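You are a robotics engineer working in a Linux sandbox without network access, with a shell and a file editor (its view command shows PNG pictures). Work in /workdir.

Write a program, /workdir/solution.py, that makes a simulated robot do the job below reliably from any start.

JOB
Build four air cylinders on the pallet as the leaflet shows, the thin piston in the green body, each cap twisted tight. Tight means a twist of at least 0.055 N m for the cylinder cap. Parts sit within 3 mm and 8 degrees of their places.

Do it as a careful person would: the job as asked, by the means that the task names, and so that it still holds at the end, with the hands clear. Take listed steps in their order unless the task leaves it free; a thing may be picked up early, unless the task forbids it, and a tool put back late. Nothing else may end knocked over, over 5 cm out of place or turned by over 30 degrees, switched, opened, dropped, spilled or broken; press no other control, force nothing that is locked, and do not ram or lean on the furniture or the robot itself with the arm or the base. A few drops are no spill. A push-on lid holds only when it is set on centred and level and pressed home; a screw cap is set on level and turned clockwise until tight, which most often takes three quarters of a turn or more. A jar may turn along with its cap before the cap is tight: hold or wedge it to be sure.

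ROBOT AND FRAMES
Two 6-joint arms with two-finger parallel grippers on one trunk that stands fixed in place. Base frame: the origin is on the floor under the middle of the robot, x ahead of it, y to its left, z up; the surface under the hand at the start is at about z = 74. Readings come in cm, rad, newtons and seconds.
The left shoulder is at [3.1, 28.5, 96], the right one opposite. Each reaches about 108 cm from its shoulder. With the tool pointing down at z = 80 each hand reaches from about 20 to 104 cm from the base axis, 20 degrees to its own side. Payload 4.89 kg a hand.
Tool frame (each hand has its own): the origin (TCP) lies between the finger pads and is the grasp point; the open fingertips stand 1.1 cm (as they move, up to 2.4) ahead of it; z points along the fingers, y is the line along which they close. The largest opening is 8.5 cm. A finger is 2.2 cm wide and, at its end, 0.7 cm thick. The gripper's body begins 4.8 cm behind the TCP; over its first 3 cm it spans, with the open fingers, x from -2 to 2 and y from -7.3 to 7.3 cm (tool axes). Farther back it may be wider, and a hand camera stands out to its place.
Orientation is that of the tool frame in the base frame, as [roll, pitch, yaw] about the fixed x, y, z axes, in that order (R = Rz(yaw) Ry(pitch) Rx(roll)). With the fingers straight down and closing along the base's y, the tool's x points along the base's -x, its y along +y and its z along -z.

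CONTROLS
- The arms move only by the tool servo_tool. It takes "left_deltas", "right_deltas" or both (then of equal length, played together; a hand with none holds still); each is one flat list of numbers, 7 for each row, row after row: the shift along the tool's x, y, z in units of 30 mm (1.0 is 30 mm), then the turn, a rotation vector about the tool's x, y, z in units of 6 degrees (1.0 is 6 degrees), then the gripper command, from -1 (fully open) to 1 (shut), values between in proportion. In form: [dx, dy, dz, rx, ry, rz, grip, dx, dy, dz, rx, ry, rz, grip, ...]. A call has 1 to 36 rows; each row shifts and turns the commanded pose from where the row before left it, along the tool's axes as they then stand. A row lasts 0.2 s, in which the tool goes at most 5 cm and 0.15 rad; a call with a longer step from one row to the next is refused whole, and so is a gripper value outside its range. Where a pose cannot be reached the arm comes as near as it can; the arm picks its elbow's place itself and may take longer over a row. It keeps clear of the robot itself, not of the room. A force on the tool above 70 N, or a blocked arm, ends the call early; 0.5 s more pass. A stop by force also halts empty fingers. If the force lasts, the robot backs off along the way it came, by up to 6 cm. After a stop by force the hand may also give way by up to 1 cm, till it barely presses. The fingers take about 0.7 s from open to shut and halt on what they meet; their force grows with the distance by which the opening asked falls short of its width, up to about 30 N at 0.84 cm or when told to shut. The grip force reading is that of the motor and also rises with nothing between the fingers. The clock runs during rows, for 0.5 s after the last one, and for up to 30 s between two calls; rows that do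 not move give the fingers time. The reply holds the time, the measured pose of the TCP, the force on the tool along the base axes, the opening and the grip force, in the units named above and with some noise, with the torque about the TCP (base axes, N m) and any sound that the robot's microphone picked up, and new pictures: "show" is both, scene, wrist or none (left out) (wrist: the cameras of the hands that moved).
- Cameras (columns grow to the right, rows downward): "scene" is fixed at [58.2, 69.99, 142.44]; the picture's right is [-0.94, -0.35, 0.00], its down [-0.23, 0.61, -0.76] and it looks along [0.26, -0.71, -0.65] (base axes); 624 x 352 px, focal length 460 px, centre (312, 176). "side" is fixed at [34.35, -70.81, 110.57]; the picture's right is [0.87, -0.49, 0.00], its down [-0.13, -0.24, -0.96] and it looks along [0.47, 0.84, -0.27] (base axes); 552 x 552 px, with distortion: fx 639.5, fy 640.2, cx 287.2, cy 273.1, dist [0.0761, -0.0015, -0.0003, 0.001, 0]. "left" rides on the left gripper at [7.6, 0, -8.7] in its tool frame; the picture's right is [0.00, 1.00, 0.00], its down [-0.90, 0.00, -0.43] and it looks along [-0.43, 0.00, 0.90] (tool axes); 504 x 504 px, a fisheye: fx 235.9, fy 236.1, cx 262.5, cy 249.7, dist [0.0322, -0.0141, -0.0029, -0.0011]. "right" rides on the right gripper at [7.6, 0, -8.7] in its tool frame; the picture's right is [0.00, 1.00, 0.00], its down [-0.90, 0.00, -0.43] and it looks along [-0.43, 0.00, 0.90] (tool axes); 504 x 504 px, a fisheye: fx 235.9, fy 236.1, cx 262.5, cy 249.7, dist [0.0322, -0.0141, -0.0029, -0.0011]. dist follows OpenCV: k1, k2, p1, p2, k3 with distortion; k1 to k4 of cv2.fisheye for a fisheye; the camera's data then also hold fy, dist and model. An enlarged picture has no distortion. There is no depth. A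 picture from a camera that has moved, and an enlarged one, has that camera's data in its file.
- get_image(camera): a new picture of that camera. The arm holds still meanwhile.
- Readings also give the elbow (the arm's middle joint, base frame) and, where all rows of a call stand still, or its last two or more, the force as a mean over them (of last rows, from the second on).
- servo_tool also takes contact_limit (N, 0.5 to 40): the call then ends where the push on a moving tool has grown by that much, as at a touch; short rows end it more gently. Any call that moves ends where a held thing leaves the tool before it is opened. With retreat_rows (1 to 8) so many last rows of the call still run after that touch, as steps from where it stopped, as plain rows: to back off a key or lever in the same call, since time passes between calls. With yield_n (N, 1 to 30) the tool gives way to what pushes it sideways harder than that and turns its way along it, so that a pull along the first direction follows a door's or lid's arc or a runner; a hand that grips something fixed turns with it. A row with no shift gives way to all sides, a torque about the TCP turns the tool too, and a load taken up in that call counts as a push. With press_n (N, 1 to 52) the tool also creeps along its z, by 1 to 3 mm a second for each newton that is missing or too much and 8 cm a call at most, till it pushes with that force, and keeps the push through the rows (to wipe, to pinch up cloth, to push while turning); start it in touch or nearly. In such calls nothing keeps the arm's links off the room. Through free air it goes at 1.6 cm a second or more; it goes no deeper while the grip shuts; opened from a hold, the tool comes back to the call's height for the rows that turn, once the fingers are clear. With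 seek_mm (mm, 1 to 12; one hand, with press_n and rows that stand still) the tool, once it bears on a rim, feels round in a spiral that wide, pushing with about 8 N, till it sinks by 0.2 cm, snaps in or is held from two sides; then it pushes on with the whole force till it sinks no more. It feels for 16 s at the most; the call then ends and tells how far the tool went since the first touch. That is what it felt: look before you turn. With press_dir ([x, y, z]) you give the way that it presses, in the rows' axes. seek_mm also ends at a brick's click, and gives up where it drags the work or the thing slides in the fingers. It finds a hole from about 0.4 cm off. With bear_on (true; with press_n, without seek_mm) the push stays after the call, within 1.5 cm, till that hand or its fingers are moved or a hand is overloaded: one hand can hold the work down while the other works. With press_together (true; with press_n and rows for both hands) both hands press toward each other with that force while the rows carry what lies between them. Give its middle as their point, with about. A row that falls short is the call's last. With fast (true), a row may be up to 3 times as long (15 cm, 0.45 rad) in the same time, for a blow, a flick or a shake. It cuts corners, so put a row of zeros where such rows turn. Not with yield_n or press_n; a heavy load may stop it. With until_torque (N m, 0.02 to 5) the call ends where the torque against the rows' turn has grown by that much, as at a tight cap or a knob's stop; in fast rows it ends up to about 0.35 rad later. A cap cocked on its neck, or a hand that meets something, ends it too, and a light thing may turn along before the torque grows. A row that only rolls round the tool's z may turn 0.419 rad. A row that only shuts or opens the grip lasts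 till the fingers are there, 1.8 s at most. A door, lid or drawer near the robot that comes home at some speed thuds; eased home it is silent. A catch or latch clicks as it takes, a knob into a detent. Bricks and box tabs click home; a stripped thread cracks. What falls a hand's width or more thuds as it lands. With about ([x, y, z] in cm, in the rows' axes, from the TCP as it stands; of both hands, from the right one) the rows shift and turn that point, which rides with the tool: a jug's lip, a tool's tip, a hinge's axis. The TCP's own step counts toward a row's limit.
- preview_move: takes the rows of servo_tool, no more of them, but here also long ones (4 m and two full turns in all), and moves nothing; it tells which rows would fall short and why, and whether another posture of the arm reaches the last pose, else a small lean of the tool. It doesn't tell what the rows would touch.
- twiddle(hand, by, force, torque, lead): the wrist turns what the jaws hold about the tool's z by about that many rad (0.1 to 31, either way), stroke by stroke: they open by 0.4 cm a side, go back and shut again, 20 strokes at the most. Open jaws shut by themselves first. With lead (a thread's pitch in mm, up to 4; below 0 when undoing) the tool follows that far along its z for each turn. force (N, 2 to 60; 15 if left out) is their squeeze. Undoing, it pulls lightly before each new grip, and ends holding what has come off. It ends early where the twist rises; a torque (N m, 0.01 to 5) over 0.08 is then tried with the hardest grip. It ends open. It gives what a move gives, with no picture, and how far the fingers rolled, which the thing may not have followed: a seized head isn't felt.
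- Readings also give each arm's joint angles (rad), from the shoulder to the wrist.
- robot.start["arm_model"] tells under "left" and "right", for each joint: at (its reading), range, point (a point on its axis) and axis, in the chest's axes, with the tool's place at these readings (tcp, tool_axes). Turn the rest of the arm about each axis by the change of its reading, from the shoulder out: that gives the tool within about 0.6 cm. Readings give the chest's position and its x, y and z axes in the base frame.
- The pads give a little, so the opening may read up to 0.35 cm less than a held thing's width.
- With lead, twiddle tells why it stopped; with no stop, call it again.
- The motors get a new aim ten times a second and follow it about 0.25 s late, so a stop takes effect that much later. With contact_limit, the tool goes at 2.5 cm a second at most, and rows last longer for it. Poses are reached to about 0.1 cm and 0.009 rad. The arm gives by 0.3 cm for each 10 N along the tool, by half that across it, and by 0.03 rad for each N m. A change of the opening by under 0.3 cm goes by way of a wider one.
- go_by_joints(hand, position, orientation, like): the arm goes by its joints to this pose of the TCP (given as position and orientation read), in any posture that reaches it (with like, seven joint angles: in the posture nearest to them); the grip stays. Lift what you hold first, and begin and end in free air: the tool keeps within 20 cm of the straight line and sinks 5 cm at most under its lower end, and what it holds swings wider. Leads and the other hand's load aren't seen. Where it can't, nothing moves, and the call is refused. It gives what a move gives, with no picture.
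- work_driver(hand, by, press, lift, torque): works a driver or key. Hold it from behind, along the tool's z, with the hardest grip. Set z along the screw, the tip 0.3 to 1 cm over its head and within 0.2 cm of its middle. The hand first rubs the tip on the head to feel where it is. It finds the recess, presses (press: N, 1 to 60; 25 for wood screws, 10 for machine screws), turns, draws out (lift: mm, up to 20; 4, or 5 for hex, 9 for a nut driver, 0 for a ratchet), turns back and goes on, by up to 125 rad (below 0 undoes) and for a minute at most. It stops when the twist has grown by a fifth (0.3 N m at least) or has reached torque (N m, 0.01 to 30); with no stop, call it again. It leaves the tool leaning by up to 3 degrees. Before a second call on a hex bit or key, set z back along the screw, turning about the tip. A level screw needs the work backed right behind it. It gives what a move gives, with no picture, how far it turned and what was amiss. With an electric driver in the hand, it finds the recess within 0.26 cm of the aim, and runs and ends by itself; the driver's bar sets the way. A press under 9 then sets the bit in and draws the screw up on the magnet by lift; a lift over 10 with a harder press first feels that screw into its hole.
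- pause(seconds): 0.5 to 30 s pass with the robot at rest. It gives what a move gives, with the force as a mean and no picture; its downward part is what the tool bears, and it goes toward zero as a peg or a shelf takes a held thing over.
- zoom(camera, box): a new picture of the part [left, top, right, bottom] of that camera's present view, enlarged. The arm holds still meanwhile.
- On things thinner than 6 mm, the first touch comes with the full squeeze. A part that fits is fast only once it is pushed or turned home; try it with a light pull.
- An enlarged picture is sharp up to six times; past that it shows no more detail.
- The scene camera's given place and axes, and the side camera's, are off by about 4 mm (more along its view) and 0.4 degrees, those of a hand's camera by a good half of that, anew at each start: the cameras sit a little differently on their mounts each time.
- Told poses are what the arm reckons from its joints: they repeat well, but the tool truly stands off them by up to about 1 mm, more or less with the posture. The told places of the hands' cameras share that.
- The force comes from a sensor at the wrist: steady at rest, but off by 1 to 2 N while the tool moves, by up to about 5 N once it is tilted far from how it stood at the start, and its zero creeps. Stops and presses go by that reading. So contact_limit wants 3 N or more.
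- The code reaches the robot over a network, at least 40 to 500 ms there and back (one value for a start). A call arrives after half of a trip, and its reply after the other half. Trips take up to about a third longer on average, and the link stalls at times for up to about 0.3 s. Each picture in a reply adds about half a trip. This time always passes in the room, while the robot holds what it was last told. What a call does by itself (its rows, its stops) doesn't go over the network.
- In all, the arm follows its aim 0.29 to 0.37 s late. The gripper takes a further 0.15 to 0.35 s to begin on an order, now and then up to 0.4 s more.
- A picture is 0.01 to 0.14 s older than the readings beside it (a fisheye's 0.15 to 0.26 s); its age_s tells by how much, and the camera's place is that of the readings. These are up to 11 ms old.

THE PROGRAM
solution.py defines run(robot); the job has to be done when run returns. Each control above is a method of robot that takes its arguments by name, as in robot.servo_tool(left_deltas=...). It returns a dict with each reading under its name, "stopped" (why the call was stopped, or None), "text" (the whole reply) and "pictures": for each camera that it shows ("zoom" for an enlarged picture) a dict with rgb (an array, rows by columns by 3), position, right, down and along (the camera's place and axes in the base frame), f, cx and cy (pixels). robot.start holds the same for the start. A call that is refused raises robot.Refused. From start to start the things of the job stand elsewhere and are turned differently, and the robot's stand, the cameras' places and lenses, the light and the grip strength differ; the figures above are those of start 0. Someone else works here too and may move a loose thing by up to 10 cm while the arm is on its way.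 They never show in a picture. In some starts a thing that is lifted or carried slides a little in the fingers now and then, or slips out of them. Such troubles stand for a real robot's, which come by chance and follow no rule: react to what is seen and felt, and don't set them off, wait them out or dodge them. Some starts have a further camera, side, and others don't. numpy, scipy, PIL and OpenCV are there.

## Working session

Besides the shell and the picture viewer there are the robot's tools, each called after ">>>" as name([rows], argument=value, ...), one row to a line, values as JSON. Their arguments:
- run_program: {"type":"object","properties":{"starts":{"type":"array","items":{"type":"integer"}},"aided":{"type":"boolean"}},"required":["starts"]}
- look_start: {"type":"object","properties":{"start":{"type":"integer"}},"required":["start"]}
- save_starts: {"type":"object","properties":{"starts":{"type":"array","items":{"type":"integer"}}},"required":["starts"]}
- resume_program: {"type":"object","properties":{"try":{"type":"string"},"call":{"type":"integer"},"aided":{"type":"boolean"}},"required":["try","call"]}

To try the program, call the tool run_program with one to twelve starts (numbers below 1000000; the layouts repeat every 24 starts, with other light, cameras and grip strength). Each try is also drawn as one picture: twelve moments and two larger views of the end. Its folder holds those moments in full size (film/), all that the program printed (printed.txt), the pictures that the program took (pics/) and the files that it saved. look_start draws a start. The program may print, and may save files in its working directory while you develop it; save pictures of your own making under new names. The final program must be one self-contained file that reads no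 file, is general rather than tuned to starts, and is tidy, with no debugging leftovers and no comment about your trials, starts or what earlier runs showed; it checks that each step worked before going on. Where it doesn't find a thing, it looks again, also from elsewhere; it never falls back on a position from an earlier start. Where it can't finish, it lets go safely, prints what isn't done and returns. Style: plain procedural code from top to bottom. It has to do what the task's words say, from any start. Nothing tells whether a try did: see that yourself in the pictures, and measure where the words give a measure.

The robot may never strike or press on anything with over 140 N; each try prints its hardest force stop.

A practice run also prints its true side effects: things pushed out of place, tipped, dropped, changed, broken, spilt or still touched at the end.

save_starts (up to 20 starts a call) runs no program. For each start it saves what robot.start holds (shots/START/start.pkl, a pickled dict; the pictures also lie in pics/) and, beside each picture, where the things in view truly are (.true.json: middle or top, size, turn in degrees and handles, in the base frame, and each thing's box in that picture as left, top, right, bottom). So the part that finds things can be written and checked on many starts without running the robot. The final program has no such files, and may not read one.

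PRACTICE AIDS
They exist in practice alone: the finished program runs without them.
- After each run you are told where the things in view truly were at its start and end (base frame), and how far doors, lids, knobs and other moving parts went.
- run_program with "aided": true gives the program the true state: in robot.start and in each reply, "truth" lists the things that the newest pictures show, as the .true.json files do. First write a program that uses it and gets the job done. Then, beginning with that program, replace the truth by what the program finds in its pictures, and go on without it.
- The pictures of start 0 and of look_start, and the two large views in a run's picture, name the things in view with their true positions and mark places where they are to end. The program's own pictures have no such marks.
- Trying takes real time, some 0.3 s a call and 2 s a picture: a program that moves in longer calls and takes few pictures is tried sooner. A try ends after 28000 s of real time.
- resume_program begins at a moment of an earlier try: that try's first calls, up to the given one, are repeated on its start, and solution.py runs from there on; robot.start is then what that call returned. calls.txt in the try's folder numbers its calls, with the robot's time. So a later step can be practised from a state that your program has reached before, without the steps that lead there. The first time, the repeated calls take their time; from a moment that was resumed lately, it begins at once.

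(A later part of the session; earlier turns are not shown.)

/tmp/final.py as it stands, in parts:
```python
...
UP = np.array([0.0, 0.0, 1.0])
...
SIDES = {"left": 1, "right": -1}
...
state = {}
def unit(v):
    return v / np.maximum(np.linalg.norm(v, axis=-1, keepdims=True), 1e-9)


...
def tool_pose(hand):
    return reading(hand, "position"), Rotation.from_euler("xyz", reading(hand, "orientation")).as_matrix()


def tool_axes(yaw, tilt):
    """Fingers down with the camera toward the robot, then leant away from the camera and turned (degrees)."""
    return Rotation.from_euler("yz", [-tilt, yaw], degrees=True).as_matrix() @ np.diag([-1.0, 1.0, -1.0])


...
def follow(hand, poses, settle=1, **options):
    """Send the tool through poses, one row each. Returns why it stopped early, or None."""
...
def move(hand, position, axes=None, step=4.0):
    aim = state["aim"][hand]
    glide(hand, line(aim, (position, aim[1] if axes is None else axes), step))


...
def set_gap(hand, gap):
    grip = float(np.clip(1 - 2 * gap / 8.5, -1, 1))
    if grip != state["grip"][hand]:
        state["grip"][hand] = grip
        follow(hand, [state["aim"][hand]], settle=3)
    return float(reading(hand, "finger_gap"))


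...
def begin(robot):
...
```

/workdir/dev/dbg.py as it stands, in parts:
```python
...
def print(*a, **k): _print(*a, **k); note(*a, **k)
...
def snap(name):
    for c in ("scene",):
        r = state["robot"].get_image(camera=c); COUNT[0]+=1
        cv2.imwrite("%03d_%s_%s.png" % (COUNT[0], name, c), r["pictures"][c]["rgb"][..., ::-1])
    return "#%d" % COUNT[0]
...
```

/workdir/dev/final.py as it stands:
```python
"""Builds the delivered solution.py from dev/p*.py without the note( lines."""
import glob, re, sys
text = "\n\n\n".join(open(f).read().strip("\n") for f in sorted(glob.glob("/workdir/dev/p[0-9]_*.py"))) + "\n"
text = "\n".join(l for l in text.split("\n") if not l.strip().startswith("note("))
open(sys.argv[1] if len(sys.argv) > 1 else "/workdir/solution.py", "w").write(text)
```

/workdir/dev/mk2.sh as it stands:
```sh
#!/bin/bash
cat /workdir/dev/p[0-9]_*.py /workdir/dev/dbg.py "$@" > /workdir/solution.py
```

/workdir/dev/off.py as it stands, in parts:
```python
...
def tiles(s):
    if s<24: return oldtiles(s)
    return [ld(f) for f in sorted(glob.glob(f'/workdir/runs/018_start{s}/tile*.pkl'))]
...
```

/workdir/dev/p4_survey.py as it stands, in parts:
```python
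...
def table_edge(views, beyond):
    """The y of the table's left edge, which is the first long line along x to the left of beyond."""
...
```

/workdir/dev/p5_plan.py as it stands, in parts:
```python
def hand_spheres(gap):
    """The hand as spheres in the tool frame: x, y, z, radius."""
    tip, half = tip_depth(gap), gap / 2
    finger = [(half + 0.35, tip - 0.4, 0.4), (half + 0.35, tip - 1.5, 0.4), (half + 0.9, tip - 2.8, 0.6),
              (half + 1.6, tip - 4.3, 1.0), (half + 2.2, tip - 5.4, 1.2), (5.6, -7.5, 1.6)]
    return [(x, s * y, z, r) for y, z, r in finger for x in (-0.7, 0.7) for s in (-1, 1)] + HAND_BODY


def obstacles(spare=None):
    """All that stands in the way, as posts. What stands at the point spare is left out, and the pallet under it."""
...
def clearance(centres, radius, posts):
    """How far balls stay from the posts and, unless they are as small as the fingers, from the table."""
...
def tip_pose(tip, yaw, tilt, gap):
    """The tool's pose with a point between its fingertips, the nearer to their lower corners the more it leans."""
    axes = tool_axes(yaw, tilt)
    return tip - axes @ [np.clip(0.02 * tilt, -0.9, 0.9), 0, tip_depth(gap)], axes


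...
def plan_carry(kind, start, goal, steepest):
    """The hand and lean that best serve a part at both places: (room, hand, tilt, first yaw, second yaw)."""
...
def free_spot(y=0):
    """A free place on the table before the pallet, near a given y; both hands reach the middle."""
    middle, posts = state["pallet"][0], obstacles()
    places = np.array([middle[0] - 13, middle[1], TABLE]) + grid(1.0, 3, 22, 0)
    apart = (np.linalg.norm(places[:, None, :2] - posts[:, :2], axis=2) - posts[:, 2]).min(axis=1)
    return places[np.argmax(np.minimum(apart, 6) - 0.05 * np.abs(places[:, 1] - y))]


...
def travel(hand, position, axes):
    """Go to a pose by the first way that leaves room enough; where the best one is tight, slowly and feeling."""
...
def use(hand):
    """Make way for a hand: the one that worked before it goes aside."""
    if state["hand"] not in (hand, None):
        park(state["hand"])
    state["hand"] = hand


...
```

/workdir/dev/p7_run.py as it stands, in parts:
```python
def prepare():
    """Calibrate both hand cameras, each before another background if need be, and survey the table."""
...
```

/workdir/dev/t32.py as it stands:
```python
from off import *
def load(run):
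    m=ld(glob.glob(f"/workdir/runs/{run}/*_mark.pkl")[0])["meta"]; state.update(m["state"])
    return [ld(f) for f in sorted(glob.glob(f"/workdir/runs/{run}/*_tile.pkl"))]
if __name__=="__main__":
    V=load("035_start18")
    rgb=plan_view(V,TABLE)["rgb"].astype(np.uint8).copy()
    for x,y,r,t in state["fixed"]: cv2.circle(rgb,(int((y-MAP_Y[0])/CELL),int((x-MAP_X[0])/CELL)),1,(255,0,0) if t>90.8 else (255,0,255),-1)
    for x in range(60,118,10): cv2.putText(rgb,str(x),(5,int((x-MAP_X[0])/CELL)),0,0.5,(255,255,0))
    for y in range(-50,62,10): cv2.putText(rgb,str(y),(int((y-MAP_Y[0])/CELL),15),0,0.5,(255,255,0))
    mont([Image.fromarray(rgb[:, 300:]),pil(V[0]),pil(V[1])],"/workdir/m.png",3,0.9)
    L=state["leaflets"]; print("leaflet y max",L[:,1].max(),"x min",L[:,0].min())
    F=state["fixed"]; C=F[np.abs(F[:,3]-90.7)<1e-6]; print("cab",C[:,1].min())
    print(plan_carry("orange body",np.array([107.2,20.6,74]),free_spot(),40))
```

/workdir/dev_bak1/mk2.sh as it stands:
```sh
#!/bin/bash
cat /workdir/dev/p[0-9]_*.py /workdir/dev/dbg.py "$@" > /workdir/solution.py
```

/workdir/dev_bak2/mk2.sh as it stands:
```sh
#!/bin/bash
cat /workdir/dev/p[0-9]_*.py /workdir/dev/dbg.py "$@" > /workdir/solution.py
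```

View /workdir/m.png

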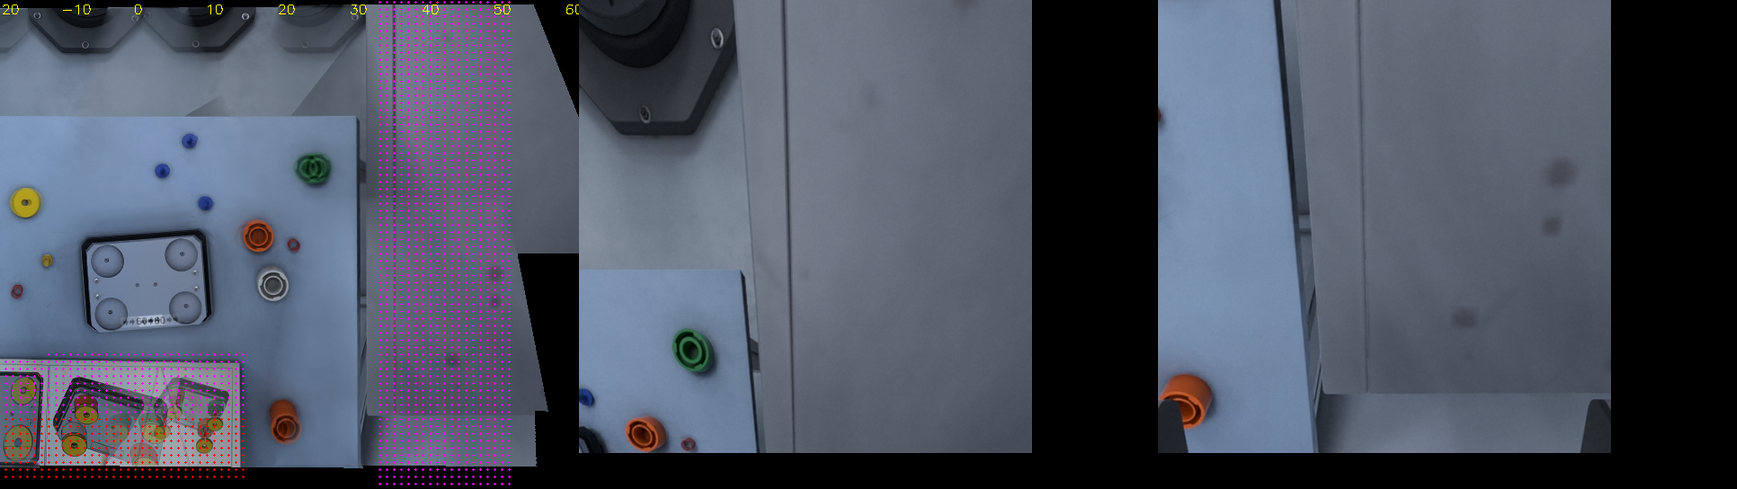

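```bash
cd /workdir/dev; cat > t33.py <<'EOF'
from t32 import *
load("035_start18")
def wrist1(hand,p,a):
    side=SIDES[hand]; sh=np.array([6,42*side,96]); w=p-24.2*a[:,2]-sh
    h=np.arctan2(w[1],w[0])+side*np.arcsin(13.4/np.hypot(w[0],w[1])); out=side*np.array([-np.sin(h),np.cos(h),0])
    w=w+13.4*out-10*unit(np.cross(a[:,2],side*out)); return w+sh,np.linalg.norm(w)
if __name__=="__main__":
  tip=np.array([107.2,20.6,75.35]); posts=obstacles(tip)
  for yaw in (-40,-25,-10,5,20):
    for tilt in np.arange(15,45,0.5):
        p,a=tip_pose(tip,yaw,tilt,4); w,s=wrist1("left",p,a)
        if s<81.2:
            hand=min(clearance((p+a@np.array(q[:3]))[None],q[3],posts)[0] for q in hand_spheres(5.2))
            print(yaw,tilt,w.round(1),"stretch %.1f hand %.1f"%(s,hand)); break
  for p,t in (((78.6,32,80.4),37.6),((70.75,33.65,80.5),33)): print(wrist1("left",np.array(p),tool_axes(0,t)))
  load("035_start17"); print(state["fixed"][np.abs(state["fixed"][:,3]-90.7)<1e-6][:,1].min(), plan_carry("green body",np.array([103.4,41.7,74]),free_spot(),40))
  V=tiles(2); state["pallet"]=None
  print("start2 edge",table_edge(V,36))
EOF
python3 t33.py; python3 - <<'EOF'
import pickle
s=pickle.load(open('/workdir/shots/2/start.pkl','rb')) if __import__('os').path.exists('/workdir/shots/2/start.pkl') else None
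if s: print({k:(v if k!='joints' else [(j['point'],j['axis'],j['range']) for j in v]) for k,v in s['arm_model']['left'].items()} if isinstance(s['arm_model']['left'],dict) else s['arm_model']['left'])
EOF
```

```text
-40 34.5 [87.1 43.1 92.9] stretch 81.2 hand 1.2
-25 30.5 [87.1 39.7 93.7] stretch 81.2 hand 0.0
-10 30.0 [86.9 36.7 93.6] stretch 81.1 hand -0.7
5 32.0 [86.7 33.6 92.9] stretch 81.2 hand -1.4
20 39.5 [86.  29.5 90.4] stretch 81.2 hand -1.6
(array([55.128, 44.908, 93.479]), np.float64(49.27901583159733))
(array([47.889, 46.155, 95.368]), np.float64(42.09945263404495))
49.25 (np.float64(0.39291406566662457), 'left', np.float64(15.0), np.int64(15), np.int64(0))
start2 edge 45.25
{'at': [-0.08936, 0.05271, 0.0, 1.69943, 1.75249, 1.57097, -0.08936], 'range': [[-2.96706, 2.96706], [-1.65806, 1.95477], [0.0, 0.0], [0.03491, 2.86234], [-1.15192, 4.76475], [-2.96706, 2.96706], [-3.05433, 3.05433]], 'point': [[6.0, 42.0, 0.0], [7.23, 28.26, 0.0], [7.23, 28.26, 0.0], [8.29, 41.5, 42.44], [46.7, 44.95, 35.37], [47.83, 32.3, 35.37], [57.79, 33.19, 25.37]], 'axis': [[0.0, 0.0, -1.0], [-0.0893, 0.996, 0.0], [0.0, 0.0, 0.0], [-0.0893, 0.996, 0.0], [0.0893, -0.996, 0.0], [0.996, 0.0893, 0.0003], [-0.0003, -0.0001, 1.0]], 'slides': [False, False, False, False, False, False, False], 'tcp': [57.8, 33.19, 11.17], 'tool_axes': [[-1.0, 0.0, -0.0003], [0.0, 1.0, 0.0001], [0.0003, 0.0001, -1.0]]}
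```

```bash
cd /workdir/dev; cat > e22.py <<'EOF'


def wrist1(hand, p, a):
    side = SIDES[hand]; sh = np.array([6, 42 * side, 96]); w = p - 24.2 * a[:, 2] - sh
    h = np.arctan2(w[1], w[0]) + side * np.arcsin(13.4 / np.hypot(w[0], w[1])); out = side * np.array([-np.sin(h), np.cos(h), 0])
    w = w + 13.4 * out - 10 * unit(np.cross(a[:, 2], side * out)); return w + sh, np.linalg.norm(w)
def run(robot):
    begin(robot)
    prepare()
    use("left"); set_gap("left", 5.2)
    axes = tool_axes(-30, 30)
    travel("left", np.array([104.0, 21.5, 84.0]), axes)
    move("left", np.array([104.0, 21.5, 81.5]), step=0.8)
    state["aim"]["left"] = (np.array([104.0, 21.5, 81.5]), axes)
    for i in range(22):
        goal = state["aim"]["left"][0] - 0.2 * UP
        s = follow("left", [(goal, axes)], settle=2)
        p, a = tool_pose("left"); w, stretch = wrist1("left", p, a)
        print("z %.2f dev" % goal[2], (p - goal).round(2), "wrist", w.round(1), "%.1f" % stretch, s or "")
        if s or np.linalg.norm(p - goal) > 0.22: break
    snap("low")
    move("left", np.array([104.0, 21.5, 85.0]), step=1)
EOF
./mk2.sh e22.py
```

```text
(no output)
```

>>> run_program(starts=[18])

```text
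start 18: the program ran to its end; ended at 87 s after 44 calls; force stops 0; side effects: none; picture: runs/036_start18/film.png
truly, at the start (base frame, cm): assembly pallet middle [88.0, 1.9, 76.0], turned 4.0 degrees; wide-bore cylinder body middle [107.2, 20.6, 75.2], turned 70.0 degrees; wide piston middle [78.1, 10.0, 75.0], turned 125.0 degrees; coil spring middle [92.1, -32.2, 74.7], turned -10.0 degrees; narrow-bore cylinder body middle [73.3, 25.0, 75.1], turned -159.0 degrees; thin piston middle [86.0, -11.8, 75.0], turned 43.0 degrees; wide-bore cylinder body middle [88.7, 19.0, 75.2], turned -166.0 degrees; wide piston middle [73.6, 4.1, 75.0], turned 109.0 degrees; coil spring middle [90.1, -15.9, 74.7], turned -91.0 degrees; wide-bore cylinder body middle [82.3, 17.1, 75.2], turned -173.0 degrees; wide piston middle [69.4, 7.8, 75.0], turned 139.0 degrees; coil spring middle [71.3, -20.2, 74.7], turned 50.0 degrees; cylinder cap middle [88.2, -21.6, 74.4], turned -170.0 degrees; cylinder cap middle [81.7, -21.7, 74.4], turned -2.0 degrees; cylinder cap middle [76.3, -28.7, 74.4], turned -125.0 degrees; cylinder cap middle [78.0, -14.8, 74.4], turned 53.0 degrees
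truly, at the end (base frame, cm): assembly pallet middle [88.0, 1.9, 76.0], turned 4.0 degrees; wide-bore cylinder body middle [107.2, 20.6, 75.2], turned 70.0 degrees; wide piston middle [78.1, 10.0, 75.0], turned 125.0 degrees; coil spring middle [92.1, -32.2, 74.7], turned -10.0 degrees; narrow-bore cylinder body middle [73.3, 25.0, 75.1], turned -159.0 degrees; thin piston middle [86.0, -11.8, 75.0], turned 43.0 degrees; wide-bore cylinder body middle [88.7, 19.0, 75.2], turned -166.0 degrees; wide piston middle [73.6, 4.1, 75.0], turned 109.0 degrees; coil spring middle [90.1, -15.9, 74.7], turned -91.0 degrees; wide-bore cylinder body middle [82.3, 17.1, 75.2], turned -173.0 degrees; wide piston middle [69.4, 7.8, 75.0], turned 139.0 degrees; coil spring middle [71.3, -20.2, 74.7], turned 50.0 degrees; cylinder cap middle [88.2, -21.6, 74.4], turned -170.0 degrees; cylinder cap middle [81.7, -21.7, 74.4], turned -2.0 degrees; cylinder cap middle [76.3, -28.7, 74.4], turned -125.0 degrees; cylinder cap middle [78.0, -14.8, 74.4], turned 53.0 degrees
z 81.30 dev [ 0.   -0.13  0.04] wrist [84.7 41.1 97.7] 78.7 
z 81.10 dev [ 0.   -0.17  0.02] wrist [84.7 41.  97.5] 78.7 
z 80.90 dev [ 0.01 -0.08  0.07] wrist [84.7 41.1 97.3] 78.7 
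z 80.70 dev [ 0.02 -0.09  0.07] wrist [84.7 41.1 97.1] 78.7 
z 80.50 dev [ 0.01 -0.1   0.06] wrist [84.7 41.1 96.9] 78.7 
z 80.30 dev [ 0.02 -0.11  0.05] wrist [84.7 41.1 96.7] 78.7 
z 80.10 dev [ 0.02 -0.1   0.08] wrist [84.7 41.1 96.5] 78.7 
z 79.90 dev [-0.01 -0.11  0.07] wrist [84.7 41.1 96.3] 78.7 
z 79.70 dev [ 0.03 -0.11  0.26] wrist [84.7 41.1 96.2] 78.7
```

```bash
cd /workdir && python3 dev/final.py && wc solution.py && diff solution.py dev/final_v1.txt && echo same; ls dev | head -100; ls runs | tail -30
```

```text
 1434  9443 70462 solution.py
same
X.npy
c1.py
c2.py
cache_10.pkl
cache_11.pkl
cache_2.pkl
cache_24.pkl
cache_25.pkl
cache_27.pkl
cache_28.pkl
cache_29.pkl
cache_31.pkl
cache_32.pkl
cache_33.pkl
cache_6.pkl
dbg.py
e1.py
e10.py
e11.py
e12.py
e13.py
e14.py
e15.py
e16.py
e17.py
e18.py
e19.py
e2.py
e20.py
e21.py
e22.py
e3.py
e4.py
e5.py
e6.py
e7.py
e8.py
e9.py
ed.py
f1.py
f2.py
final.py
final_v1.txt
fingcal.pkl
lib0.py
mk.sh
mk2.sh
o1.py
off.py
p0_head.py
p1_vision.py
p2_models.py
p3_motion.py
p4_survey.py
p5_plan.py
p6_steps.py
p7_run.py
rollcal.pkl
rollcal_t.pkl
show.py
stats.py
t1.py
t10.py
t11.py
t12.py
t13.py
t14.py
t15.py
t16.py
t17.py
t18.py
t19.py
t2.py
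t20.py
t21.py
t22.py
t23.py
t24.py
t25.py
t26.py
t27.py
t28.py
t29.py
t3.py
t30.py
t31.py
t32.py
t33.py
t4.py
t5.py
t6.py
t7.py
t8.py
t9.py
unused.py
vis0.py
x.py
032_start121
032_start122
032_start123
032_start124
032_start125
032_start127
032_start128
033_start144
033_start145
033_start147
033_start148
033_start150
033_start152
033_start154
033_start155
034_start12
034_start13
034_start14
034_start15
034_start16
034_start17
034_start18
034_start19
034_start20
034_start21
034_start22
034_start23
035_start17
035_start18
036_start18
```

```bash
cd /workdir; wc dev/p*.py
```

```text
   79   553  3409 dev/p0_head.py
  172  1205  8835 dev/p1_vision.py
  179  1250  8856 dev/p2_models.py
  149   750  6643 dev/p3_motion.py
  172  1193  9399 dev/p4_survey.py
  242  1998 13750 dev/p5_plan.py
  432  2634 20801 dev/p6_steps.py
   39   139  1310 dev/p7_run.py
 1464  9722 73003 total
```

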